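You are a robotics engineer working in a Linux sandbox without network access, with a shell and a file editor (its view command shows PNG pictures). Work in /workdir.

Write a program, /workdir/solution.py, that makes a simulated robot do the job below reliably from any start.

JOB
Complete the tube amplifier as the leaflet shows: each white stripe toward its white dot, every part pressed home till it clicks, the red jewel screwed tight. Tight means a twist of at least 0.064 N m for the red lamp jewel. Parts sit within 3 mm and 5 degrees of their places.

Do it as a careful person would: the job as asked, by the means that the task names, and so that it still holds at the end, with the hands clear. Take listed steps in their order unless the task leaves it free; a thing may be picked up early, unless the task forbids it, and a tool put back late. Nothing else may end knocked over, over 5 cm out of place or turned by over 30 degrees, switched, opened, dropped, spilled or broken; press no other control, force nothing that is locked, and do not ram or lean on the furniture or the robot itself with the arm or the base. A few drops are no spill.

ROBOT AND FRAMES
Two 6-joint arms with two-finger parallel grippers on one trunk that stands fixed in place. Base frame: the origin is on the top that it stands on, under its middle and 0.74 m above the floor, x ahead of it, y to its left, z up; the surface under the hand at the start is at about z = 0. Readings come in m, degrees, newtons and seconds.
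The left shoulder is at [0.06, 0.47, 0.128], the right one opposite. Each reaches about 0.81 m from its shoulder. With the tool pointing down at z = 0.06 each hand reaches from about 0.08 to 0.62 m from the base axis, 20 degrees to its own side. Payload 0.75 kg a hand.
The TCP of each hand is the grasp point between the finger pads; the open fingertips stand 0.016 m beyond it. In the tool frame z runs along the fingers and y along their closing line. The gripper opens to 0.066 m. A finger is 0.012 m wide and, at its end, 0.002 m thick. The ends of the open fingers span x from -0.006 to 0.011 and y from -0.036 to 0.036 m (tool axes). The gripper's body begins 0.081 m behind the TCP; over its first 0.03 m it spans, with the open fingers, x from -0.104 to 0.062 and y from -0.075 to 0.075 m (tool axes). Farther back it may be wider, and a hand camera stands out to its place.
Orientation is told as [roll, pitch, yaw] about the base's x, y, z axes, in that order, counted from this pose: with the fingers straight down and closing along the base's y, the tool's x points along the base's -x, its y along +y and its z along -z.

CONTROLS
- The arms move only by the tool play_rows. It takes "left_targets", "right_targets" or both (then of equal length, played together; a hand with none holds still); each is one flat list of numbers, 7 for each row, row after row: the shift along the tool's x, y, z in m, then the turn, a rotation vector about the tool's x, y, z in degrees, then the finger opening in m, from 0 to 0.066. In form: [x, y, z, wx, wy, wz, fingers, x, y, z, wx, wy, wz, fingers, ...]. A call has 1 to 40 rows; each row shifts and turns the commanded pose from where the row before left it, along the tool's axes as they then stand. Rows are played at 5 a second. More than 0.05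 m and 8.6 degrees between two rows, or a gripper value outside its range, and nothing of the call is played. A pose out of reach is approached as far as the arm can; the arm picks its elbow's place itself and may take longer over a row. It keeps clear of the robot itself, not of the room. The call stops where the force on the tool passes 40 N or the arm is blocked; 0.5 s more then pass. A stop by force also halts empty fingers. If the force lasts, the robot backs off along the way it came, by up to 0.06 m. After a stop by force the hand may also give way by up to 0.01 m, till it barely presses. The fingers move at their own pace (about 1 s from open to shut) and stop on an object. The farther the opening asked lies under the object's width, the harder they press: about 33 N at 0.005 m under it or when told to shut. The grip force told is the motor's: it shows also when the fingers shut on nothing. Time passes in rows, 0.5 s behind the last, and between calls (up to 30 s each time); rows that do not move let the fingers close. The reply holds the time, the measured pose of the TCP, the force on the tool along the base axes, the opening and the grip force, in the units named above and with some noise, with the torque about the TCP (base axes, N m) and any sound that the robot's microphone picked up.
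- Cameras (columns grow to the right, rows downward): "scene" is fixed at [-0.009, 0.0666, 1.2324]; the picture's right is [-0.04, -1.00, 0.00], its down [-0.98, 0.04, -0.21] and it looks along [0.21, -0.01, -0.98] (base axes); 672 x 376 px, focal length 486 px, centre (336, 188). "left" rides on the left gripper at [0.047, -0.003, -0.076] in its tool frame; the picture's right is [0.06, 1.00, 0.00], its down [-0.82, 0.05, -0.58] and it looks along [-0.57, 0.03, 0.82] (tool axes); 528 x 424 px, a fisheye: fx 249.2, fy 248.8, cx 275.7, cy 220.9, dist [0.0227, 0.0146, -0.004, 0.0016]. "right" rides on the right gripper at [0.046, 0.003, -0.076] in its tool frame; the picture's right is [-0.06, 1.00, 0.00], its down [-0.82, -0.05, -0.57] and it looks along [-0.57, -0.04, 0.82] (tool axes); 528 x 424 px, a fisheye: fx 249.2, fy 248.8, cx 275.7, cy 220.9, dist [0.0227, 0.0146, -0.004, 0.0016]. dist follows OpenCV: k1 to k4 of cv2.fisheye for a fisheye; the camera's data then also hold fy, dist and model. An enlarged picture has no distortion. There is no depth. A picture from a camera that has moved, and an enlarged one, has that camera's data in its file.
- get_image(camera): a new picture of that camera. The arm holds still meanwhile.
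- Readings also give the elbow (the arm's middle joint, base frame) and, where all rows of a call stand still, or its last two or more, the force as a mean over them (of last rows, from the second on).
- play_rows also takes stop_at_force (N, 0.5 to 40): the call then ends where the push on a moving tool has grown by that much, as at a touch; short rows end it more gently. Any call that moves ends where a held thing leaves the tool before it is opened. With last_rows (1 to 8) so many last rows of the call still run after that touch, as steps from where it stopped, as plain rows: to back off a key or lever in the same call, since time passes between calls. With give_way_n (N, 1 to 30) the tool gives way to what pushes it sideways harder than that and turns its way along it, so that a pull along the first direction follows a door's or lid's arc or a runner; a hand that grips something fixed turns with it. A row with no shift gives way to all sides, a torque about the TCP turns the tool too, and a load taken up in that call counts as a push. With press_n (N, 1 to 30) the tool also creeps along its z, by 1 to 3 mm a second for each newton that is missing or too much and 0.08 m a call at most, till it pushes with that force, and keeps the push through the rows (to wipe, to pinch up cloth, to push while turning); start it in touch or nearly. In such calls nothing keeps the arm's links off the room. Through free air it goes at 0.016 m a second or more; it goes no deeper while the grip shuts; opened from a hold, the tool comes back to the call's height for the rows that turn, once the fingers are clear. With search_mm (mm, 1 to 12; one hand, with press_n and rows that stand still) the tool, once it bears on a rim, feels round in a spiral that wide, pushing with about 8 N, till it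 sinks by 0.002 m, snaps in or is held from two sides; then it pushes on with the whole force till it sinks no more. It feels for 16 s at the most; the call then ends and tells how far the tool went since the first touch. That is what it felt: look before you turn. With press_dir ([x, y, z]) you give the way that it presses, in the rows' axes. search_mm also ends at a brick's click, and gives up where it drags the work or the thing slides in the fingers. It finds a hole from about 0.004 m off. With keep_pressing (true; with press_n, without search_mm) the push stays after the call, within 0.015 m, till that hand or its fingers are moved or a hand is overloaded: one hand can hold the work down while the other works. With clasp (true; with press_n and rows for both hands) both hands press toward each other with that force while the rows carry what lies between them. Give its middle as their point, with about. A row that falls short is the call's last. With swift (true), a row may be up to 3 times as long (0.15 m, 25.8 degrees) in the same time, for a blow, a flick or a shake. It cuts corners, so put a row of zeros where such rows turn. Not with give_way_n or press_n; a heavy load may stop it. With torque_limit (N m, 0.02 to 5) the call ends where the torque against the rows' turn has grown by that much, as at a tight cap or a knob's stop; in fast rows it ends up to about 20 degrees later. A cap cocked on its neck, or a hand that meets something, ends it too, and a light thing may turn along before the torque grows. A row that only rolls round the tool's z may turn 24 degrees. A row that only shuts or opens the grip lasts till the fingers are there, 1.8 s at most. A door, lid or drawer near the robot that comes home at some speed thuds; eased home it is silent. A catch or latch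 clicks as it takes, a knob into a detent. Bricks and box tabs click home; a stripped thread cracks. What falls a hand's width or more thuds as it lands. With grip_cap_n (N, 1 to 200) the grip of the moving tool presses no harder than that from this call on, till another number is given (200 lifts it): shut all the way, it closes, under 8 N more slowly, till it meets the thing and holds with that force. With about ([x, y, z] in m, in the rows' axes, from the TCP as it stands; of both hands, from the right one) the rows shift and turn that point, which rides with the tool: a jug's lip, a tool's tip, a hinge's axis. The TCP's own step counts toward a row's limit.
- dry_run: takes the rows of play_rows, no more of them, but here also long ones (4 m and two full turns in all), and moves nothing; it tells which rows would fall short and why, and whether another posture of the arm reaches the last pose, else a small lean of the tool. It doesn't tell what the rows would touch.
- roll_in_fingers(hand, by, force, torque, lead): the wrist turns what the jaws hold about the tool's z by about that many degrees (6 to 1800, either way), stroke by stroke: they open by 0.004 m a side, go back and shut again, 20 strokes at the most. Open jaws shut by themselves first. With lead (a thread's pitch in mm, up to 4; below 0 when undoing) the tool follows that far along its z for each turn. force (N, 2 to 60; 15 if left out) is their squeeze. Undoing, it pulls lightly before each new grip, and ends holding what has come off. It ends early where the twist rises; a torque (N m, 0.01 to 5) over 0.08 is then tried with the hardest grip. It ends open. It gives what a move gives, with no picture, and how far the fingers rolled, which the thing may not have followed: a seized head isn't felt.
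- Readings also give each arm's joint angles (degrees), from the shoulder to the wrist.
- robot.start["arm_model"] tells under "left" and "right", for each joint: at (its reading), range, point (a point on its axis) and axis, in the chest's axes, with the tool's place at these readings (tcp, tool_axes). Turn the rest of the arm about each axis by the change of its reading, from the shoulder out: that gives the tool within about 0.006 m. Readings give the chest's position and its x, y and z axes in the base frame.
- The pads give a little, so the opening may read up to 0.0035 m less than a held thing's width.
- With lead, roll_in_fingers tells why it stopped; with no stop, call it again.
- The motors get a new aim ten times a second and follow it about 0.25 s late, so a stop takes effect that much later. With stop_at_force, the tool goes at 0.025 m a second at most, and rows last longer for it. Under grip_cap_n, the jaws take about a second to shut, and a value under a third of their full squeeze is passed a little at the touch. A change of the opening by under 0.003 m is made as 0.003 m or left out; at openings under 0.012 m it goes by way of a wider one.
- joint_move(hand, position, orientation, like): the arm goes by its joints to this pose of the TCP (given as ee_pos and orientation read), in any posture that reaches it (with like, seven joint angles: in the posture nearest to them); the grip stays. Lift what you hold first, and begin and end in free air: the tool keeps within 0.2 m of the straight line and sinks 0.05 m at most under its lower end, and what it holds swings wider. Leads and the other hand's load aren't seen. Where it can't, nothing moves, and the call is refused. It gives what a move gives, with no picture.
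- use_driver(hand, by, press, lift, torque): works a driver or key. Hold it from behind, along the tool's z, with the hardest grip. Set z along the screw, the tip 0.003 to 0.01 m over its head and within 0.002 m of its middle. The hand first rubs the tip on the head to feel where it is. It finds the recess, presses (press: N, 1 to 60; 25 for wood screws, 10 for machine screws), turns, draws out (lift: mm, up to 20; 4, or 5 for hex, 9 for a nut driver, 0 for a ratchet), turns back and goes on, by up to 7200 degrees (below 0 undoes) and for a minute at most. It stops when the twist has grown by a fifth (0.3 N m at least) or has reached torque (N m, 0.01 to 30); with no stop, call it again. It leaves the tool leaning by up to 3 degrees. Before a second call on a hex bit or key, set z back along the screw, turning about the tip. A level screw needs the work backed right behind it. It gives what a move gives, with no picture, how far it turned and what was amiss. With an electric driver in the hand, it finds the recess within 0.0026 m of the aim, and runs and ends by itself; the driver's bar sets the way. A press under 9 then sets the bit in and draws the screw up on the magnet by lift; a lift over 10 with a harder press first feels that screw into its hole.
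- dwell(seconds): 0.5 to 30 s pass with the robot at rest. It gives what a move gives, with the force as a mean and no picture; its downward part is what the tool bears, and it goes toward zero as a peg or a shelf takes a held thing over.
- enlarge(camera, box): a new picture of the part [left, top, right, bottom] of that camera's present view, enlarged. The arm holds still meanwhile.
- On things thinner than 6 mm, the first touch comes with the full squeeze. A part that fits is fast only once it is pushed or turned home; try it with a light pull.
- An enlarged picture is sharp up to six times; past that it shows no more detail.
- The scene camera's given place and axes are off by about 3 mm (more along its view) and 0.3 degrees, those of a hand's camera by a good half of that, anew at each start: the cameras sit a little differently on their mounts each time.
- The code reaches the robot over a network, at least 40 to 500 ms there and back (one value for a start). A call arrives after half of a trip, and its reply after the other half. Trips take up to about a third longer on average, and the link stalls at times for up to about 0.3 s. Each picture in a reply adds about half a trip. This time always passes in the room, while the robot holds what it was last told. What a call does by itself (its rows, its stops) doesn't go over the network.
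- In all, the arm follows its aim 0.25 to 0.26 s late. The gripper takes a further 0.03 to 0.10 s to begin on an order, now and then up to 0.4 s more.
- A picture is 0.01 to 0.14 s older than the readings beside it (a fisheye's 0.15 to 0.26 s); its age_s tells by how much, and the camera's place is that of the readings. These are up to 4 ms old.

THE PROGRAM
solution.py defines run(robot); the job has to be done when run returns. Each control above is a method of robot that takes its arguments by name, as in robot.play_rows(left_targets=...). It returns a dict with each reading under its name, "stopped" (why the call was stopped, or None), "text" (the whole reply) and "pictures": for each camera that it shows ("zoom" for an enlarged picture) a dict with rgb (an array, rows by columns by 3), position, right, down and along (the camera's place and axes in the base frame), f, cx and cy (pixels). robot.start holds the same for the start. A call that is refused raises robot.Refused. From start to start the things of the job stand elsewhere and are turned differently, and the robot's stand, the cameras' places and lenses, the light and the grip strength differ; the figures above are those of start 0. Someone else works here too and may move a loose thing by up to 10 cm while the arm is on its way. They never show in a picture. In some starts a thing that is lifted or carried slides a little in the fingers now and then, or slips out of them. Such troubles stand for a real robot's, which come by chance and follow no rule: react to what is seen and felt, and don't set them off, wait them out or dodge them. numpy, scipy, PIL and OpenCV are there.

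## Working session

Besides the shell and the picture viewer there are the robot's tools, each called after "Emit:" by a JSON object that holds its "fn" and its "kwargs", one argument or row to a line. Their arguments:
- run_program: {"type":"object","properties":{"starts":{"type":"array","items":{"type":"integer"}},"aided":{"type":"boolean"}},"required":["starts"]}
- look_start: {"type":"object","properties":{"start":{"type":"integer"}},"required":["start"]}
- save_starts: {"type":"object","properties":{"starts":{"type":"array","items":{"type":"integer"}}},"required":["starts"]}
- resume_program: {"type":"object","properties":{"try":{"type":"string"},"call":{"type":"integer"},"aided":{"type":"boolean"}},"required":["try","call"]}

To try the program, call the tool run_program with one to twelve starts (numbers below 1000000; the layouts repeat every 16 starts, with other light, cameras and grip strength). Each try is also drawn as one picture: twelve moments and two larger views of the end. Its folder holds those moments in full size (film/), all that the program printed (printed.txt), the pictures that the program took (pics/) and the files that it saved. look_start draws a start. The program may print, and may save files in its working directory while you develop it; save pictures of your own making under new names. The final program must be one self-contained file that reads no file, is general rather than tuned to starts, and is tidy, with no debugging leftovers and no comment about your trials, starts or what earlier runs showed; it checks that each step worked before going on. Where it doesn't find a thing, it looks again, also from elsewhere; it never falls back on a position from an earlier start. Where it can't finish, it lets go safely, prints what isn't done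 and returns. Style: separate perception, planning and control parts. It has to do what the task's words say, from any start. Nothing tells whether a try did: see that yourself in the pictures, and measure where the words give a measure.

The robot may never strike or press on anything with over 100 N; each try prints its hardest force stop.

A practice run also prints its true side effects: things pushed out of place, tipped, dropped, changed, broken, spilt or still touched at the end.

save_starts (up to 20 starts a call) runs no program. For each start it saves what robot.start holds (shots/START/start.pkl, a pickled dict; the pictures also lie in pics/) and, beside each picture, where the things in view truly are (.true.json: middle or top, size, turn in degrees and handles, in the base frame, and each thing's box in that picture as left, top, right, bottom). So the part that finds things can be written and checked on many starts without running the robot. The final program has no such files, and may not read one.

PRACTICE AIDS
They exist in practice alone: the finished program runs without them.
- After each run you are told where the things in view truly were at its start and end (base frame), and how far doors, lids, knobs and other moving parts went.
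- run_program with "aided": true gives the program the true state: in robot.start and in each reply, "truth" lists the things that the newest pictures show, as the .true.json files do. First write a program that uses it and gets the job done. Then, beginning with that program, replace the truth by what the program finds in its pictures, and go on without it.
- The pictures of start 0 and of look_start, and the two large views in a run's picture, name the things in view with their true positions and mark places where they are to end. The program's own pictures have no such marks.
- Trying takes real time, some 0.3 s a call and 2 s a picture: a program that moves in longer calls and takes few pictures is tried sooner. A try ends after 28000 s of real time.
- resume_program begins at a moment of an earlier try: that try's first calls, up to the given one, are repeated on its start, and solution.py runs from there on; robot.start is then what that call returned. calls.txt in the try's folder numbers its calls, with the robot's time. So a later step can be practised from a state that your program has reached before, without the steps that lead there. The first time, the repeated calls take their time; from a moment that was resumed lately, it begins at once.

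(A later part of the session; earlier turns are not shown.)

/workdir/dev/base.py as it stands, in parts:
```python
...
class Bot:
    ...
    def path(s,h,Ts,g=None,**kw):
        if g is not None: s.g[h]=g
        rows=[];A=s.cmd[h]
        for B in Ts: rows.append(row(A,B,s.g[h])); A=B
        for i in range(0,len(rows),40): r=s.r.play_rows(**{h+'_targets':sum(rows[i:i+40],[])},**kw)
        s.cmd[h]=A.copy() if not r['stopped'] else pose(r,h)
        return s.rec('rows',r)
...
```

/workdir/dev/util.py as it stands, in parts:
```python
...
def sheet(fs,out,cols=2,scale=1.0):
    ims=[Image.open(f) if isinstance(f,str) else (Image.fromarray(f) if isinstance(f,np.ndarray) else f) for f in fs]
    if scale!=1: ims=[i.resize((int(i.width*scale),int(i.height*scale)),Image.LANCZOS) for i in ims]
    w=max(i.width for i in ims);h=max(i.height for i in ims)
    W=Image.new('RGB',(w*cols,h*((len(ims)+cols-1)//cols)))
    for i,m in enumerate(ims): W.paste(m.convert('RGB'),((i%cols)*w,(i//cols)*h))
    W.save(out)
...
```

```bash
cd /workdir; ls; ls src dev runs; wc -l src/*.py dev/*.py
```

```text
dev
pics
runs
shots
solution.py
src
start0
dev:
__pycache__
ba.py
ba0.pkl
ba1.pkl
ba2.pkl
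ba2.py
ba3.py
base.py
build.py
cal.pkl
cal.py
cal2.py
cal3.py
chassis.py
devtools.py
e1.py
e2.py
e3.py
kin
lib.py
sag.py
util.py
vis.py

runs:
002_start1
003_start4
004_start4
005_start4
006_start10
006_start11
006_start12
006_start9
007_start3
007_start4
008_start4

src:
s0_head.py
s1_geometry.py
s2_job.py
s3_kinematics.py
s4_view.py
s7_arm.py
   21 src/s0_head.py
   94 src/s1_geometry.py
   14 src/s2_job.py
  121 src/s3_kinematics.py
  152 src/s4_view.py
  100 src/s7_arm.py
   54 dev/ba.py
   29 dev/ba2.py
   33 dev/ba3.py
   68 dev/base.py
    7 dev/build.py
   19 dev/cal.py
   13 dev/cal2.py
   35 dev/cal3.py
    5 dev/chassis.py
   66 dev/devtools.py
   46 dev/e1.py
   25 dev/e2.py
   26 dev/e3.py
  570 dev/lib.py
   17 dev/sag.py
   14 dev/util.py
   48 dev/vis.py
 1577 total
```

```bash
cd /workdir; cat src/s0_head.py src/s1_geometry.py src/s2_job.py src/s3_kinematics.py
```

```text
"""Assemble the tube amplifier with two arms.

The file has four parts: the description of the job, perception, planning and control.
Places are given in the chassis frame: its origin is on the table under the middle of the
chassis, x points from the knobs to the transformers, y to the left and z up. Lengths are
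in metres, joint angles in degrees and all other angles in radians.
"""
from dataclasses import dataclass, field

import cv2
import numpy as np
from scipy.optimize import least_squares
from scipy.spatial.transform import Rotation

cv2.setNumThreads(1)


class Failed(Exception):
    """A step did not work; the message tells why."""


# ======================================================================================
# Geometry
# ======================================================================================

X_AXIS, Y_AXIS, UP = np.eye(3)
TOOL_DOWN = np.diag([-1.0, 1.0, -1.0])
rad = np.radians


def rot_x(a):
    c, s = np.cos(a), np.sin(a)
    return np.array([[1, 0, 0], [0, c, -s], [0, s, c]])


def rot_y(a):
    c, s = np.cos(a), np.sin(a)
    return np.array([[c, 0, s], [0, 1, 0], [-s, 0, c]])


def rot_z(a):
    c, s = np.cos(a), np.sin(a)
    return np.array([[c, -s, 0], [s, c, 0], [0, 0, 1]])


def rot(vector):
    return cv2.Rodrigues(np.asarray(vector, float))[0]


def rot_vector(matrix):
    return Rotation.from_matrix(matrix).as_rotvec()


def frame(rotation=np.eye(3), position=(0, 0, 0)):
    pose = np.eye(4)
    pose[:3, :3], pose[:3, 3] = rotation, position
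    return pose


def inverse(pose):
    return frame(pose[:3, :3].T, -pose[:3, :3].T @ pose[:3, 3])


def transform(pose, points):
    return np.asarray(points) @ pose[:3, :3].T + pose[:3, 3]


def shifted(pose, shift):
    return frame(pose[:3, :3], pose[:3, 3] + shift)


def nudged(pose, step, about):
    """The pose turned by step[:3] about a point and shifted by step[3:]."""
    turn = rot(step[:3])
    return frame(turn @ pose[:3, :3], turn @ (pose[:3, 3] - about) + about + step[3:])


def unit(vector):
    return vector / (np.linalg.norm(vector, axis=-1, keepdims=True) + 1e-12)


def wrap(angle):
    return (angle + np.pi) % (2 * np.pi) - np.pi


def axes_from(z_axis, x_hint):
    """Right-handed axes with the given z and an x as near to the hint as can be."""
    z = unit(np.asarray(z_axis, float))
    x = x_hint - z * (z @ x_hint)
    if np.linalg.norm(x) < 1e-6:
        x = np.cross(z, [0.3, 0.5, 0.8])
    x = unit(x)
    return np.stack([x, np.cross(z, x), z], 1)


def pose_gap(a, b):
    """Distance and angle between two poses."""
    return np.linalg.norm(a[:3, 3] - b[:3, 3]), np.linalg.norm(rot_vector(a[:3, :3].T @ b[:3, :3]))


def straight_line(start, end, step, turn_step=rad(6)):
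    """Poses from after the start up to the end, evenly spaced."""
    shift, turn = end[:3, 3] - start[:3, 3], rot_vector(start[:3, :3].T @ end[:3, :3])
    count = max(1, int(np.ceil(max(np.linalg.norm(shift) / step, np.linalg.norm(turn) / turn_step))))
    return [frame(start[:3, :3] @ rot(turn * f), start[:3, 3] + shift * f)
            for f in np.arange(1, count + 1) / count]


def circle(centre, radius, count):
    """Points of a level circle with their outward normals."""
    angles = np.arange(count) * 2 * np.pi / count
    normals = np.stack([np.cos(angles), np.sin(angles), np.zeros(count)], 1)
    return np.asarray(centre) + radius * normals, normals


# ======================================================================================
# The job: the chassis and the parts
# ======================================================================================

BOARD_TOP, DECK = 0.009, 0.057
DECK_MIDDLE = np.array([0.0, 0.0, DECK])
OCTAL_SOCKETS = [(-0.004, y) for y in (0.143, 0.077, 0.011, -0.055, -0.136)]
NOVAL_SOCKETS = [(-0.069, y) for y in (0.149, 0.095, 0.041)]
KNOB_SHAFTS = [(-0.066, y) for y in (-0.013, -0.059, -0.105)]
OCTAL_TOP, NOVAL_TOP = DECK + 0.0127, DECK + 0.007
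WHITE_DOTS = ([(-0.025, y) for _, y in OCTAL_SOCKETS] + [(-0.088, y) for _, y in NOVAL_SOCKETS]
              + [(-0.084, y) for _, y in KNOB_SHAFTS])


# ======================================================================================
# The arms: kinematics and calibration
# ======================================================================================

SIDES = {"left": -1.0, "right": 1.0}
UPPER_ARM = np.array([0.06, 0.0, 0.3])
FOREARM, HAND_LENGTH = 0.3, 0.2
JOINT_LOW = np.array([-175.0, -104, 2, -175, -105, -175])
JOINT_HIGH = np.array([175.0, 70, 178, 175, 126, 175])
WIDE_OPEN = 0.066


class Kinematics:
    """One arm's nominal kinematics in the robot's base frame, and its errors.

    The errors are fitted to camera poses that were measured against the chassis. They are:
    six joint offsets, three joint compliances, the shift and the lean of the arm's foot in
    the chassis frame, and the shift and the turn of the camera on its mount.
    """

    SPREAD = np.r_[20.0, [2.5] * 5, 0.05, 0.15, 0.3, 0.3, 0.3, 0.003, [rad(0.4)] * 2,
                   [0.002] * 3, [rad(0.2)] * 3]

    def __init__(self, name, shoulder, mount, chassis_guess):
        self.side, self.shoulder, self.mount = SIDES[name], np.asarray(shoulder, float), mount
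        self.prior = np.zeros(len(self.SPREAD))
        self.prior[9:11] = -np.asarray(chassis_guess)
        self.sightings = []
        self._set_errors(self.prior.copy())

    def _set_errors(self, errors):
        self.errors = errors
        lean = rot([errors[12], errors[13], 0])
        self.foot = frame(lean, self.shoulder - lean @ self.shoulder + errors[9:12])
        self.mount_error = frame(rot(errors[17:20]), errors[14:17])

    def chain(self, joints):
        """The elbow's and the wrist's place and the tool's pose, by the nominal model."""
        q, s = rad(joints), self.side
        turn = rot_z(s * q[0]) @ rot_y(q[1])
        elbow = self.shoulder + turn @ UPPER_ARM
        turn = turn @ rot_y(q[2])
        wrist = elbow + FOREARM * turn[:, 2]
        turn = turn @ rot_z(s * q[3]) @ rot_y(q[4]) @ rot_z(s * q[5])
        return elbow, wrist, frame(turn, wrist + HAND_LENGTH * turn[:, 2])

    def forward(self, joints):
        return self.chain(joints)[2]

    def backward(self, pose):
        """Joint angles for a nominal tool pose (elbow up, wrist bent down), or None."""
        wrist = pose[:3, 3] - HAND_LENGTH * pose[:3, 2] - self.shoulder
        heading, out = np.arctan2(wrist[1], wrist[0]), np.hypot(wrist[0], wrist[1])
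        upper, crank = np.linalg.norm(UPPER_ARM), np.arctan2(UPPER_ARM[0], UPPER_ARM[2])
        cosine = (wrist @ wrist - upper ** 2 - FOREARM ** 2) / (2 * upper * FOREARM)
        if abs(cosine) > 1:
            return None
        bend = np.arccos(cosine)
        rise = np.arctan2(out, wrist[2]) - np.arctan2(FOREARM * np.sin(bend), upper + FOREARM * cosine)
        rest = (rot_z(heading) @ rot_y(rise + bend)).T @ pose[:3, :3]
        return np.degrees([self.side * heading, rise - crank, bend + crank,
                           self.side * np.arctan2(rest[1, 2], rest[0, 2]),
                           np.arccos(np.clip(rest[2, 2], -1, 1)),
                           self.side * np.arctan2(rest[2, 1], -rest[2, 0])])

    @staticmethod
    def gravity_torques(joints):
        """What the arm's own weight puts on each joint, in N m."""
        _, lift, elbow, roll, pitch, _ = rad(joints)
        fore, hand = lift + elbow, 0.71
        on_pitch = hand * (np.sin(fore) * np.cos(pitch) + np.cos(fore) * np.cos(roll) * np.sin(pitch))
        on_elbow = 5.6 * np.sin(fore) + on_pitch
        on_roll = -hand * np.sin(fore) * np.sin(roll) * np.sin(pitch)
        on_lift = on_elbow + 29.4 * (UPPER_ARM[0] * np.cos(lift) + UPPER_ARM[2] * np.sin(lift))
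        on_pitch = hand * (np.sin(fore) * np.cos(roll) * np.cos(pitch) + np.cos(fore) * np.sin(pitch))
        return np.array([0, on_lift, on_elbow, on_roll, on_pitch, 0])

    def joint_errors(self, joints):
        give = np.zeros(6)
        give[[1, 2, 4]] = self.errors[6:9]
        return self.errors[:6] + give * self.gravity_torques(joints)

    def true_chain(self, joints):
        """Like chain, but where the links truly are in the chassis frame."""
        elbow, wrist, tool = self.chain(joints + self.joint_errors(joints))
        return transform(self.foot, elbow), transform(self.foot, wrist), self.foot @ tool

    def true_pose(self, joints):
        return self.true_chain(joints)[2]

    def correction(self, joints):
        """What turns a pose that was read at these joint angles into the true one."""
        return self.true_pose(joints) @ inverse(self.forward(joints))

    def joints_for(self, pose):
        """The joint readings at which the tool truly has this pose, or None."""
        true = self.backward(inverse(self.foot) @ pose)
        return None if true is None else true - self.joint_errors(true - self.errors[:6])

    def camera_pose(self, joints, read_pose):
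        return self.correction(joints) @ read_pose @ self.mount_error

    def camera_in_tool(self):
        return self.mount @ self.mount_error

    def learn(self, joints, read_pose, seen_pose, weights):
        """Add one measured camera pose and fit the errors anew. Returns its misfit."""
        self.sightings.append((joints, read_pose, seen_pose, weights))

        def misfits(errors):
            self._set_errors(errors)
            gaps = []
            for q, read, seen, weight in self.sightings:
                gap = self.camera_pose(q, read) @ inverse(seen)
                gaps.append(weight @ np.r_[rot_vector(gap[:3, :3]), transform(gap, DECK_MIDDLE) - DECK_MIDDLE])
            return np.concatenate(gaps + [(errors - self.prior) / self.SPREAD])

        fit = least_squares(misfits, self.errors, x_scale=self.SPREAD, max_nfev=12, ftol=1e-4)
        return np.linalg.norm(misfits(fit.x)[:-len(self.SPREAD)][-6:])
```

```bash
cd /workdir; cat src/s4_view.py src/s7_arm.py
```

```text
# ======================================================================================
# Perception: pictures
# ======================================================================================

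def sample(image, pixels):
    """The image's values at an array of sub-pixel places."""
    flat = pixels.reshape(-1, 2).astype(np.float32)
    width = min(len(flat), 4096)
    grid = np.concatenate([flat, np.zeros((-len(flat) % width, 2), np.float32)]).reshape(-1, width, 2)
    values = cv2.remap(image, grid, None, cv2.INTER_LINEAR, borderMode=cv2.BORDER_REPLICATE)
    return values.reshape(-1, *image.shape[2:])[:len(flat)].reshape(*pixels.shape[:-1], *image.shape[2:])


def picture_pose(picture):
    u, _, vt = np.linalg.svd(np.stack([picture["right"], picture["down"], picture["along"]], 1))
    return frame(u @ vt, picture["position"])


class View:
    """A picture with its lens and the camera's pose in the chassis frame."""

    def __init__(self, picture, pose):
        self.rgb = np.ascontiguousarray(picture["rgb"])
        self.focal = np.array([picture["f"], picture.get("fy", picture["f"])], float)
        self.centre = np.array([picture["cx"], picture["cy"]]) - 0.5
        self.fisheye = picture["dist"] if picture.get("model") == "fisheye" else None
        self.pose, self.read_pose = pose, picture_pose(picture)
        self.size = np.array(self.rgb.shape[1::-1])

    @property
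    def eye(self):
        return self.pose[:3, 3]

    def gray(self):
        return cv2.cvtColor(self.rgb, cv2.COLOR_RGB2GRAY).astype(np.float32)

    def _bent(self, angle):
        k, square = self.fisheye, angle * angle
        return 1 + square * (k[0] + square * (k[1] + square * (k[2] + square * k[3])))

    def project(self, points, pose=None):
        pose = self.pose if pose is None else pose
        local = (np.asarray(points) - pose[:3, 3]) @ pose[:3, :3]
        if self.fisheye is None:
            return local[..., :2] / np.maximum(local[..., 2:], 1e-4) * self.focal + self.centre
        out = np.hypot(local[..., :1], local[..., 1:2]) + 1e-12
        angle = np.arctan2(out, local[..., 2:])
        return local[..., :2] * (angle * self._bent(angle) / out) * self.focal + self.centre

    def rays(self, pixels):
        flat = (np.asarray(pixels, float) - self.centre) / self.focal
        if self.fisheye is None:
            local = np.concatenate([flat, np.ones_like(flat[..., :1])], -1)
        else:
            angle = out = np.linalg.norm(flat, axis=-1, keepdims=True) + 1e-12
            for _ in range(8):
                angle = out / self._bent(angle)
            local = np.concatenate([flat * np.sin(angle) / out, np.cos(angle)], -1)
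        return unit(local @ self.pose[:3, :3].T)

    def on_level(self, pixels, height):
        rays = self.rays(pixels)
        return self.eye + rays * (height - self.eye[2]) / np.minimum(rays[..., 2:], -1e-3)

    def shows(self, pixels, margin=3):
        return np.all((pixels > margin) & (pixels < self.size - 1 - margin), -1)

    def edge_normals(self, points, tangents, outward):
        """Where edge points fall in the picture, and the edges' outward normals there."""
        pixels = self.project(points)
        along = self.project(points + 1e-4 * tangents) - pixels
        normals = unit(np.stack([along[:, 1], -along[:, 0]], 1))
        facing = np.sum(normals * (self.project(points + 1e-4 * outward) - pixels), 1, keepdims=True)
        return pixels, normals * np.where(facing < 0, -1, 1)


def peak_offsets(strength, offsets, reach):
    """For each row of strengths: the refined offset and the height of its best peak."""
    best = np.clip(np.argmax(strength * np.exp(-0.5 * (offsets / reach) ** 2), 1), 2, len(offsets) - 3)
    rows = np.arange(len(best))
    before, top, after = (strength[rows, best + k] for k in (-2, 0, 2))
    shift = 0.5 * (before - after) / np.minimum(before - 2 * top + after, -1e-3)
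    return offsets[best] + np.clip(shift, -1, 1) * (offsets[2] - offsets[0]), top


# ======================================================================================
# Perception: the chassis
# ======================================================================================

def chassis_marks():
    """Edge points on the chassis with normals that point from bright to dark."""
    rings = [((*p, OCTAL_TOP), 0.0155, 24, 1) for p in OCTAL_SOCKETS]
    rings += [((*p, NOVAL_TOP), 0.011, 20, 1) for p in NOVAL_SOCKETS]
    rings += [((*p, NOVAL_TOP), 0.0065, 14, -1) for p in NOVAL_SOCKETS]
    rings += [((*p, DECK), 0.002, 8, 1) for p in WHITE_DOTS]
    drawn = [(*circle(centre, radius, count), sign) for centre, radius, count, sign in rings]
    return np.concatenate([p for p, _, _ in drawn]), np.concatenate([n * sign for _, n, sign in drawn])


MARKS, MARK_NORMALS = chassis_marks()
MARK_TANGENTS = np.cross(MARK_NORMALS, UP)


def search_chassis(view, reach, turns):
    """Camera poses at which the chassis marks match the picture roughly, the best first."""
    blurred = cv2.GaussianBlur(np.log(view.gray() + 10), (0, 0), 2.0)
    slope = np.stack([cv2.Sobel(blurred, -1, 1, 0), cv2.Sobel(blurred, -1, 0, 1)], -1)
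    slope /= np.linalg.norm(slope, axis=-1, keepdims=True) + 0.15
    xs, ys = (np.arange(-r, r + 1e-6, 0.004) for r in reach)
    shifts = np.stack([*np.meshgrid(xs, ys), np.zeros((len(ys), len(xs)))], -1).reshape(-1, 3)
    found = []
    for turn in turns:
        pose = nudged(view.pose, np.r_[0, 0, turn, 0, 0, 0], view.eye)
        scores = []
        for chunk in np.array_split(shifts, len(shifts) // 1500 + 1):
            points = MARKS[::3] + chunk[:, None]
            pixels = view.project(points, pose)
            normals = unit(view.project(points + 1e-4 * MARK_NORMALS[::3], pose) - pixels)
            scores.append(np.sum(-np.sum(sample(slope, pixels) * normals, -1) * view.shows(pixels), 1))
        scores = np.concatenate(scores)
        for _ in range(2):
            best = np.argmax(scores)
            found.append((scores[best], shifted(pose, -shifts[best])))
            scores[np.linalg.norm(shifts - shifts[best], axis=1) < 0.02] = -np.inf
    return [pose for _, pose in sorted(found, key=lambda item: -item[0])]


def fit_chassis(view, pose, reaches=(6, 4, 2.5, 1.5)):
    """Refine a camera pose on the marks. Returns it, its weights and the count of marks met."""
    gray, seen = view.gray(), View.__new__(View)
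    seen.__dict__.update(view.__dict__, pose=pose)
    spread = np.r_[[0.05] * 3, [0.01] * 3]
    for reach in reaches:
        pixels, normals = seen.edge_normals(MARKS, MARK_TANGENTS, MARK_NORMALS)
        offsets = np.arange(-reach - 1, reach + 1.01, 0.5)
        profile = sample(gray, pixels[:, None] + normals[:, None] * offsets[:, None])
        gaps, strength = peak_offsets(profile[:, :-4] - profile[:, 4:], offsets[2:-2], reach)
        usable = seen.shows(pixels) & (strength > 12)
        slopes = np.stack([np.sum((seen.project(MARKS, nudged(seen.pose, 1e-5 * e, DECK_MIDDLE)) - pixels)
                                  * normals, 1) * 1e5 for e in np.eye(6)], 1)
        step = np.zeros(6)
        for scale in (reach, reach / 2, reach / 4, reach / 4):
            weight = usable / (1 + ((slopes @ step - gaps) / scale) ** 2)
            information = slopes.T @ (slopes * weight[:, None]) + np.diag(spread ** -2.0)
            step = np.linalg.solve(information, slopes.T @ (weight * gaps))
        seen.pose = nudged(seen.pose, step, DECK_MIDDLE)
    met = int(np.sum(usable & (np.abs(slopes @ step - gaps) < 0.4)))
    floor = np.diag(np.r_[[rad(0.04)] * 3, [0.00012] * 3] ** 2)
    weights = np.linalg.cholesky(np.linalg.inv(0.25 * np.linalg.inv(information) + floor)).T
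    return seen.pose, weights, met


# ======================================================================================
# Control: one arm
# ======================================================================================

SAG_PER_NM = np.array([0, 0.105, 0.1, 0.7, 0.5, 0])
FRICTION_LAG = np.array([0.27, 0.65, 0.45, 0.25, 0.3, 0.35])
CHASSIS_GUESS = (0.35, 0.03)


class Arm:
    """Moves one arm to true poses in spite of its sag, friction and joint errors."""

    def __init__(self, robot, name):
        self.robot, self.name, self.reading = robot, name, robot.start
        shoulder = np.add(robot.start["arm_model"][name]["point"][1], robot.start["chest position"])
        mount = inverse(self.read_pose()) @ picture_pose(robot.start["pictures"][name])
        self.kin = Kinematics(name, shoulder, mount, CHASSIS_GUESS)
        self.command = self.kin.forward(self.joints() - self.sag(self.joints()))
        self.opening = WIDE_OPEN
        self.lens = View(robot.start["pictures"][name], np.eye(4))

    def value(self, key):
        return self.reading[f"{self.name}_{key}"]

    def read_pose(self):
        turn = Rotation.from_euler("xyz", self.value("orientation"), degrees=True).as_matrix()
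        return frame(turn @ TOOL_DOWN, self.value("ee_pos"))

    def joints(self):
        return np.delete(self.value("joint angles"), 2)

    def pose(self):
        return self.kin.correction(self.joints()) @ self.read_pose()

    def sag(self, joints):
        return SAG_PER_NM * self.kin.gravity_torques(joints)

    def play(self, commands, **options):
        """Play commanded poses as rows. Returns why the robot stopped, or None."""
        for first in range(0, len(commands), 40):
            rows = []
            for command in commands[first:first + 40]:
                step = inverse(self.command) @ command
                rows += [*step[:3, 3], *np.degrees(rot_vector(step[:3, :3])), self.opening]
                self.command = command
            self.reading = self.robot.play_rows(**{self.name + "_targets": [float(v) for v in rows]}, **options)
            if self.reading["stopped"]:
                self.command = self.kin.forward(self.joints() - self.sag(self.joints()))
                return self.reading["stopped"]
        return None

    def commands_through(self, waypoints, step=0.045):
        """Commanded poses that lead through commanded joint angles, linear in the joints."""
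        here, commands = self.kin.backward(self.command), []
        for goal in waypoints:
            count = 1
            while True:
                poses = [self.kin.forward(here + (goal - here) * i / count) for i in range(count + 1)]
                gaps = np.array([pose_gap(a, b) for a, b in zip(poses, poses[1:])])
                excess = max(gaps[:, 0].max() / step, gaps[:, 1].max() / rad(8.3),
                             np.abs(goal - here).max() / count / 20)
                if excess <= 1:
                    break
                count = max(count + 1, int(count * excess))
            commands += poses[1:]
            here = goal
        return commands

    def follow(self, waypoints, step=0.045, **options):
        """Go through joint readings, leading each joint by its sag and friction."""
        aims, before = [], self.joints()
        for joints in waypoints:
            aims.append(joints - self.sag(joints) + FRICTION_LAG * np.clip((joints - before) / 0.2, -1, 1))
            before = joints
        return self.play(self.commands_through(aims, step), **options)

    def anchor(self):
        """Make the commanded pose known exactly again."""
        joints = self.joints() - self.sag(self.joints())
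        command = self.kin.forward(joints)
        angles = Rotation.from_matrix(command[:3, :3] @ TOOL_DOWN).as_euler("xyz", degrees=True)
        self.reading = self.robot.joint_move(hand=self.name, position=command[:3, 3].tolist(),
                                             orientation=angles.tolist(), like=np.insert(joints, 2, 0).tolist())
        self.command = command

    def picture(self, box=None):
        if box is None:
            picture = self.robot.get_image(camera=self.name)["pictures"][self.name]
        else:
            picture = self.robot.enlarge(camera=self.name, box=[int(v) for v in box])["pictures"]["zoom"]
        return View(picture, self.kin.camera_pose(self.joints(), picture_pose(picture)))

    def close_up(self, points, margin=4):
        """An enlarged picture that takes in the given points."""
        pixels = self.lens.project(points, self.pose() @ self.kin.camera_in_tool())
        half = np.clip(np.ptp(pixels, axis=0).max() / 2 + margin, 40, 150)
        middle = np.clip((pixels.min(0) + pixels.max(0)) / 2, half, self.lens.size - half)
        return self.picture([*(middle - half), *(middle + half)])
```

```bash
cd /workdir; cat dev/devtools.py dev/e3.py dev/build.py dev/util.py
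```

```text
import pickle, time, os, sys
np.set_printoptions(precision=4, suppress=True, linewidth=200)
def dump(name, obj):
    pickle.dump(obj, open(name + '.pkl', 'wb'))
def vstate(v):
    return dict(v.__dict__)
def vload(d):
    v = View.__new__(View); v.__dict__.update(d); return v
def start_no(): return int(os.getcwd().split('start')[-1].split('_')[0])
PARK=np.array([0,-19,91,0,109,0.])
def okq(q,m=3): return q is not None and np.all(q>JOINT_LOW+m) and np.all(q<JOINT_HIGH-m) and q[2]>22 and q[4]>10
def dgoto(arm,T,still=True):
    q=arm.kin.joints_for(T); assert okq(q,0),(q,T)
    r=arm.follow([q])
    if r: print('STOPPED',r)
    if still: arm.play([arm.command])
def dline(arm,T,step=0.02,**kw):
    qs=[arm.kin.joints_for(P) for P in straight_line(arm.pose(),T,step)]
    r=arm.follow(qs,**kw)
    if r: print('STOPPED',r)
def dcal(arm):
    s=arm.kin.side
    dgoto(arm,frame(TOOL_DOWN,[-0.08,-s*0.16,0.27]))
    v=arm.picture()
    p,w,m=max([fit_chassis(v,p) for p in search_chassis(v,(0.1,0.22),rad(np.arange(-16,17,4)))[:6]],key=lambda f:f[2]); arm.kin.learn(arm.joints(),v.read_pose,p,w)
    for yaw,tilt,lean,dist,ty in ((0,-15,0,.24,.08),(50,-10,0,.22,.1),(100,-25,10,.24,.03),(-40,-10,25,.24,.1),(40,-35,-25,.26,.08),(0,15,0,.22,.12),(90,-55,0,.27,.0)):
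        R=rot_z(rad(s*yaw))@rot_y(rad(tilt))@rot_x(rad(s*lean))@TOOL_DOWN
        T=frame(R,np.array([-0.03,-s*ty,DECK])-R@[-0.3,0,0.95]*dist-R@[0.047,0,-0.076])
        try: dgoto(arm,T)
        except AssertionError as e: continue
        v=arm.picture()
        p,w,m=max([fit_chassis(v,p) for p in [v.pose]+search_chassis(v,(0.016,0.016),rad([-3,0,3]))[:2]],key=lambda f:f[2]); arm.kin.learn(arm.joints(),v.read_pose,p,w)
    arm.follow([PARK])
def dsetup(robot,park=True):
    arms={n:Arm(robot,n) for n in SIDES}; f=f'/workdir/dev/kin/{start_no()}.pkl'
    for a in arms.values():
        a.opening=min(WIDE_OPEN,a.value('finger_gap')) if a.value('finger_force')<3 else 0.0
        if park: a.anchor(); a.follow([PARK])
    if os.path.exists(f):
        for n,(e,sg,m) in pickle.load(open(f,'rb')).items(): arms[n].kin.sightings=sg; arms[n].kin.mount=m; arms[n].kin._set_errors(e)
    else:
        for a in arms.values(): dcal(a)
        pickle.dump({n:(a.kin.errors,a.kin.sightings,a.kin.mount) for n,a in arms.items()},open(f,'wb'))
    return arms
def dtruth(robot,r=None):
    t=(r or robot.start)['truth']; C=np.array([x for x in robot.start['truth'] if 'chassis' in x['name']][0]['centre'])*[1,1,0]
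    return [(x['name'],np.array(x['centre'])-C,x['yaw'],x['tilt']) for x in t]
def dlook(arm,pt,dist,prefer,minz=0.12):
    best=None
    for yaw in range(-180,180,20):
      for tilt in range(-60,31,10):
        for lean in range(-40,41,20):
            R=rot_z(rad(yaw))@rot_y(rad(tilt))@rot_x(rad(lean))@TOOL_DOWN; d=R@unit(np.array([-0.45,0,0.89]))
            T=frame(R,pt-d*dist-R@[0.047,0,-0.076]); q=arm.kin.joints_for(T)
            if not okq(q) or T[2,3]<minz: continue
            c=np.degrees(np.arccos(np.clip(d@unit(np.array(prefer,float)),-1,1)))+0.05*np.abs(q-arm.joints()).max()
            if best is None or c<best[0]: best=(c,T)
    dgoto(arm,best[1])
def cube(p,r): return np.asarray(p)+r*np.r_[np.eye(3),-np.eye(3)]
def centred(v,p,half,n=396,xhint=None,ticks=0.01):
    A=axes_from(p-v.eye,v.pose[:3,0] if xhint is None else xhint); g=(np.arange(n)+.5)/n*2*half-half
    im=sample(v.rgb,v.project(p+g[None,:,None]*A[:,0]+g[:,None,None]*A[:,1])).copy()
    for t in np.arange(-int(half/ticks),int(half/ticks)+1)*ticks:
        k=int((t+half)/2/half*n)
        if 0<=k<n: im[:6 if abs(t)>1e-9 else 12,k]=(255,255,0); im[k,:6 if abs(t)>1e-9 else 12]=(255,255,0)
    return im
def show(tag,a,r=None):
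    r=r or a.reading
    extra=[l for l in r['text'].split('\n') if not l.startswith(('left_','right_','chest','t:','left joints','right joints'))]
    print(tag,'t',r['t'],'p',a.pose()[:3,3]*1000,'F',a.value('force'),'Tq',a.value('ft_torque'),'gap',a.value('finger_gap'),a.value('finger_force'),r['stopped'],extra)
def run(robot):
    arms=dsetup(robot); L,R=arms['left'],arms['right']; V=[]
    def held(tag):
        r=robot.get_image(camera='left'); V.append(r['pictures']['left']['rgb'])
        ts=[t for t in dtruth(robot,r) if 'power' in t[0]]; t=min(ts,key=lambda t:np.linalg.norm(t[1]-L.pose()[:3,3]))
        print(tag,'truth',t[1:],'in tool',transform(inverse(L.pose()),t[1])*1000)
        V.append(L.close_up(cube(transform(L.pose(),[0,0,0.04]),0.035)).rgb)
    p=np.array([-0.012,0.245,0.104]); stripe=rad(STRIPE)
    Rg=rot_z(stripe-np.pi)@TOOL_DOWN; off=Rg@[-0.004,0,0]
    L.opening=0.05
    dgoto(L,frame(Rg,p+off+[0,0,0.06])); dline(L,frame(Rg,p+off+[0,0,-0.012])); show('at',L)
    L.opening=0.0; L.play([L.command]); show('grip',L); L.play([L.command]); show('grip',L)
    z0=L.pose()[2,3]-0.011; g=inverse(L.pose())@frame(rot_z(stripe),[p[0],p[1],0.011]); held('gripped')
    dline(L,shifted(L.pose(),[0,0,0.1])); show('lift',L); held('lifted')
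    S=np.array([*OCTAL_SOCKETS[0],OCTAL_TOP]); G=lambda h: frame(rot_z(np.pi),S+[0,0,h])@inverse(g)
    dline(L,G(0.03)); dline(L,G(0.004),0.008); show('hover',L); print('err',(L.pose()@g)[:3,3]-S); held('hover')
    dlook(R,S+[0,0,0.01],0.3,[0.5,0.6,-0.3],0.12); V.append(R.close_up(cube(S+[0,0,0.01],0.03)).rgb)
    for k in range(14):
        L.play([shifted(L.command,[0,0,-0.003]),shifted(L.command,[0,0,-0.003])]); show('down%d'%k,L); print('    err',((L.pose()@g)[:3,3]-S)*1000)
        if k in(4,13): V.append(R.close_up(cube(S+[0,0,0.01],0.03)).rgb)
        if L.reading['stopped']: break
    held('pressed'); dump('views',V)
import glob,sys,os
src=''.join(open(f).read() for f in sorted(glob.glob('/workdir/src/s*.py')))
if len(sys.argv)>1 and sys.argv[1]!='final':
    src+='\n\n'+open('/workdir/dev/devtools.py').read()+'\n\n'+open(sys.argv[1]).read()
open('/workdir/solution.py','w').write(src.rstrip()+'\n')
open('/workdir/dev/lib.py','w').write(''.join(open(f).read() for f in sorted(glob.glob('/workdir/src/s*.py')))+'\n\n'+open('/workdir/dev/devtools.py').read())
compile(src,'solution.py','exec')
from PIL import Image
import numpy as np, json, glob, os
def sheet(fs,out,cols=2,scale=1.0):
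    ims=[Image.open(f) if isinstance(f,str) else (Image.fromarray(f) if isinstance(f,np.ndarray) else f) for f in fs]
    if scale!=1: ims=[i.resize((int(i.width*scale),int(i.height*scale)),Image.LANCZOS) for i in ims]
    w=max(i.width for i in ims);h=max(i.height for i in ims)
    W=Image.new('RGB',(w*cols,h*((len(ims)+cols-1)//cols)))
    for i,m in enumerate(ims): W.paste(m.convert('RGB'),((i%cols)*w,(i//cols)*h))
    W.save(out)
def loadpic(f):
    p=json.load(open(f[:-4]+'.json')); p={k:(np.array(v) if isinstance(v,list) else v) for k,v in p.items()}
    p['rgb']=np.array(Image.open(f).convert('RGB')); return p
def last(pat=''):
    return sorted(glob.glob('/workdir/runs/*'+pat))[-1]
```

```bash
cd /workdir; sed -i '1i STRIPE=154.5' dev/e3.py; python3 dev/build.py dev/e3.py; ls pics; ls start0/pics
```

```text
a.png
b.png
c.png
scenes0.png
scenes1.png
000_left.json
000_left.png
000_right.json
000_right.png
000_scene.json
000_scene.png
```

Emit:
{"fn": "run_program", "kwargs": {
  "starts": [4],
  "aided": true
}}

```text
start 4: the program ran to its end; ended at 39 s after 39 calls; force stops 1, the hardest at 41 N; side effects: amp power1 is still touched; picture: runs/009_start4/film.png
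truly, at the start (base frame, m): amplifier chassis middle [0.347, 0.13, 0.069], turned -90.0 degrees; small tube middle [0.197, 0.127, 0.019], turned 25.0 degrees; small tube middle [0.208, -0.343, 0.01], turned 7.0 degrees; small tube middle [0.466, -0.254, 0.019], turned 142.0 degrees; blue capacitor middle [0.231, 0.346, 0.025], turned 73.0 degrees; blue capacitor middle [0.459, 0.453, 0.025], turned 100.0 degrees; brown rectifier tube middle [0.517, 0.292, 0.017], turned -137.0 degrees; black power tube middle [0.335, 0.375, 0.058], turned -113.0 degrees; black power tube middle [0.527, 0.37, 0.015], turned -31.0 degrees; black power tube middle [0.409, 0.444, 0.024], turned 18.0 degrees; black power tube middle [0.56, 0.193, 0.015], turned -84.0 degrees; tube shield middle [0.155, -0.131, 0.013], turned 76.0 degrees; tube shield middle [0.3, -0.185, 0.04], turned -78.0 degrees; tube shield middle [0.319, -0.244, 0.022], turned -87.0 degrees; pointer knob middle [0.384, -0.135, 0.019], turned -61.0 degrees; pointer knob middle [0.152, -0.291, 0.01], turned 70.0 degrees
truly, at the end (base frame, m): amplifier chassis middle [0.347, 0.13, 0.069], turned -90.0 degrees; small tube middle [0.197, 0.127, 0.019], turned 25.0 degrees; small tube middle [0.208, -0.343, 0.01], turned 7.0 degrees; small tube middle [0.466, -0.254, 0.019], turned 142.0 degrees; blue capacitor middle [0.232, 0.346, 0.025], turned 73.0 degrees; blue capacitor middle [0.459, 0.453, 0.025], turned 100.0 degrees; brown rectifier tube middle [0.517, 0.292, 0.017], turned -137.0 degrees; black power tube middle [0.343, 0.272, 0.104], turned -88.0 degrees; black power tube middle [0.527, 0.37, 0.015], turned -31.0 degrees; black power tube middle [0.409, 0.444, 0.024], turned 18.0 degrees; black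 power tube middle [0.56, 0.193, 0.015], turned -84.0 degrees; tube shield middle [0.155, -0.131, 0.013], turned 76.0 degrees; tube shield middle [0.3, -0.185, 0.04], turned -78.0 degrees; tube shield middle [0.319, -0.244, 0.022], turned -87.0 degrees; pointer knob middle [0.384, -0.135, 0.019], turned -61.0 degrees; pointer knob middle [0.152, -0.291, 0.01], turned 70.0 degrees
 [ -0.5273 143.6035 147.6866] F [-0.8, -0.5, 1.7] Tq [0.03, 0.01, 0.01] gap 0.0275 32.8 None []
    err [ 0.0212 -0.2144 -0.4485]
down1 t 24.9 p [ -0.1228 143.2305 145.1963] F [0.5, -0.4, 1.4] Tq [-0.06, 0.0, 0.04] gap 0.0275 33.4 None []
    err [ 0.5508 -0.8644 -2.9409]
down2 t 26.0 p [ -0.2068 143.1249 141.9812] F [0.1, -0.3, 1.8] Tq [-0.04, 0.02, -0.01] gap 0.0275 33.1 None []
    err [ 0.4659 -0.9714 -6.1559]
down3 t 27.1 p [ -0.3036 143.2148 139.3661] F [0.7, -0.3, 1.5] Tq [0.01, -0.01, 0.01] gap 0.0275 33.2 None []
    err [ 0.3681 -0.8827 -8.7709]
down4 t 28.1 p [ -0.1818 143.0234 137.0616] F [0.8, -0.2, 7.1] Tq [0.06, 0.14, 0.02] gap 0.0275 33.0 None []
    err [  0.4894  -1.0753 -11.0754]
down5 t 29.4 p [  0.1911 142.8181 136.9707] F [0.2, 0.5, 12.1] Tq [0.14, 0.21, 0.05] gap 0.0275 33.3 None []
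    err [  0.9924  -1.4182 -11.1697]
down6 t 30.5 p [  0.5984 142.713  136.8757] F [-1.4, 1.1, 16.9] Tq [0.26, 0.34, 0.0] gap 0.0275 32.8 None []
    err [  1.5315  -1.5148 -11.2701]
down7 t 31.6 p [  0.811  142.8104 136.8859] F [-2.2, 1.3, 19.0] Tq [0.24, 0.36, -0.02] gap 0.0275 33.3 None []
    err [  2.1489  -1.5612 -11.2722]
down8 t 32.7 p [  1.8111 142.4994 136.4096] F [-1.5, 2.0, 22.5] Tq [0.28, 0.38, -0.02] gap 0.0275 32.7 None []
    err [  3.6873  -2.169  -11.7592]
down9 t 33.7 p [  0.3066 142.8023 135.5188] F [-5.3, 3.0, 28.0] Tq [0.31, 0.32, -0.09] gap 0.0275 32.6 None ['heard: snap']
    err [  2.1765  -1.8595 -12.6499]
down10 t 34.8 p [  0.3054 142.804  135.5203] F [-7.1, 4.8, 32.4] Tq [0.38, 0.43, -0.01] gap 0.0275 32.8 None []
    err [  2.1754  -1.9951 -12.6454]
down11 t 35.9 p [  0.3967 142.79   135.4316] F [-8.5, 6.1, 38.5] Tq [0.38, 0.47, -0.07] gap 0.0275 32.4 None []
    err [  2.5323  -2.1586 -12.7373]
down12 t 37.0 p [  1.0144 142.691  133.5557] F [-8.7, 6.6, 38.3] Tq [0.35, 0.46, -0.06] gap 0.0275 33.4 None []
    err [  3.6902  -2.4154 -14.6201]
down13 t 37.9 p [  1.2212 142.6807 133.2587] F [0.5, 0.8, 1.3] Tq [-0.24, -0.1, -0.09] gap 0.0275 33.0 stopped in row 2 (left hand): the force on the tool passed its limit at 41 N (the readings are from after the stop); the commanded pose is now the measured one ['stops so far: 1, the hardest at 41 N', 'stopped in row 2 (left hand): the force on the tool passed its limit at 41 N (the readings are from after the stop); the commanded pose is now the measured one']
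    err [  3.8981  -2.4327 -14.917 ]
pressed truth (array([-0.004,  0.142,  0.104]), -88.0, 0) in tool [ 6.0384 -0.2274 29.1081]
```

```bash
cd /workdir; head -20 runs/009_start4/printed.txt; python3 - <<'E'
import pickle,sys
sys.path.insert(0,'dev')
from util import *
V=pickle.load(open('runs/009_start4/views.pkl','rb'))
print(len(V))
sheet(V,'pics/a.png',4,0.75)
E
```

```text
at t 8.1 p [ -8.3719 243.5501  90.525 ] F [0.8, 0.2, 1.7] Tq [0.0, 0.05, 0.0] gap 0.05 0.0 None []
grip t 9.8 p [ -8.3771 244.1361  89.4269] F [1.5, 0.5, 3.9] Tq [-0.1, 0.03, -0.05] gap 0.0275 32.8 None []
grip t 10.7 p [ -8.3771 244.1361  89.4269] F [0.7, 0.2, 3.9] Tq [-0.12, 0.01, -0.04] gap 0.0275 33.3 None []
gripped truth (array([-0.012,  0.245,  0.058]), -113.0, 0) in tool [ 3.5955 -0.819  31.4312]
lift t 12.9 p [ -8.785  245.2339 189.9933] F [1.3, 0.6, -1.0] Tq [-0.01, -0.05, -0.03] gap 0.0275 32.9 None []
lifted truth (array([-0.013,  0.246,  0.158]), -113.0, 0) in tool [ 4.0278 -1.244  32.0024]
hover t 16.8 p [ -0.3649 143.6068 150.808 ] F [0.4, -0.2, 1.4] Tq [0.02, 0.02, 0.02] gap 0.0275 33.0 None []
err [ 0.0002 -0.0002  0.0027]
hover truth (array([-0.005,  0.143,  0.118]), -87.0, 0) in tool [ 4.6656 -0.6138 32.8035]
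down0 t 23.8 p [ -0.5273 143.6035 147.6866] F [-0.8, -0.5, 1.7] Tq [0.03, 0.01, 0.01] gap 0.0275 32.8 None []
    err [ 0.0212 -0.2144 -0.4485]
down1 t 24.9 p [ -0.1228 143.2305 145.1963] F [0.5, -0.4, 1.4] Tq [-0.06, 0.0, 0.04] gap 0.0275 33.4 None []
    err [ 0.5508 -0.8644 -2.9409]
down2 t 26.0 p [ -0.2068 143.1249 141.9812] F [0.1, -0.3, 1.8] Tq [-0.04, 0.02, -0.01] gap 0.0275 33.1 None []
    err [ 0.4659 -0.9714 -6.1559]
down3 t 27.1 p [ -0.3036 143.2148 139.3661] F [0.7, -0.3, 1.5] Tq [0.01, -0.01, 0.01] gap 0.0275 33.2 None []
    err [ 0.3681 -0.8827 -8.7709]
down4 t 28.1 p [ -0.1818 143.0234 137.0616] F [0.8, -0.2, 7.1] Tq [0.06, 0.14, 0.02] gap 0.0275 33.0 None []
    err [  0.4894  -1.0753 -11.0754]
down5 t 29.4 p [  0.1911 142.8181 136.9707] F [0.2, 0.5, 12.1] Tq [0.14, 0.21, 0.05] gap 0.0275 33.3 None []
11
```

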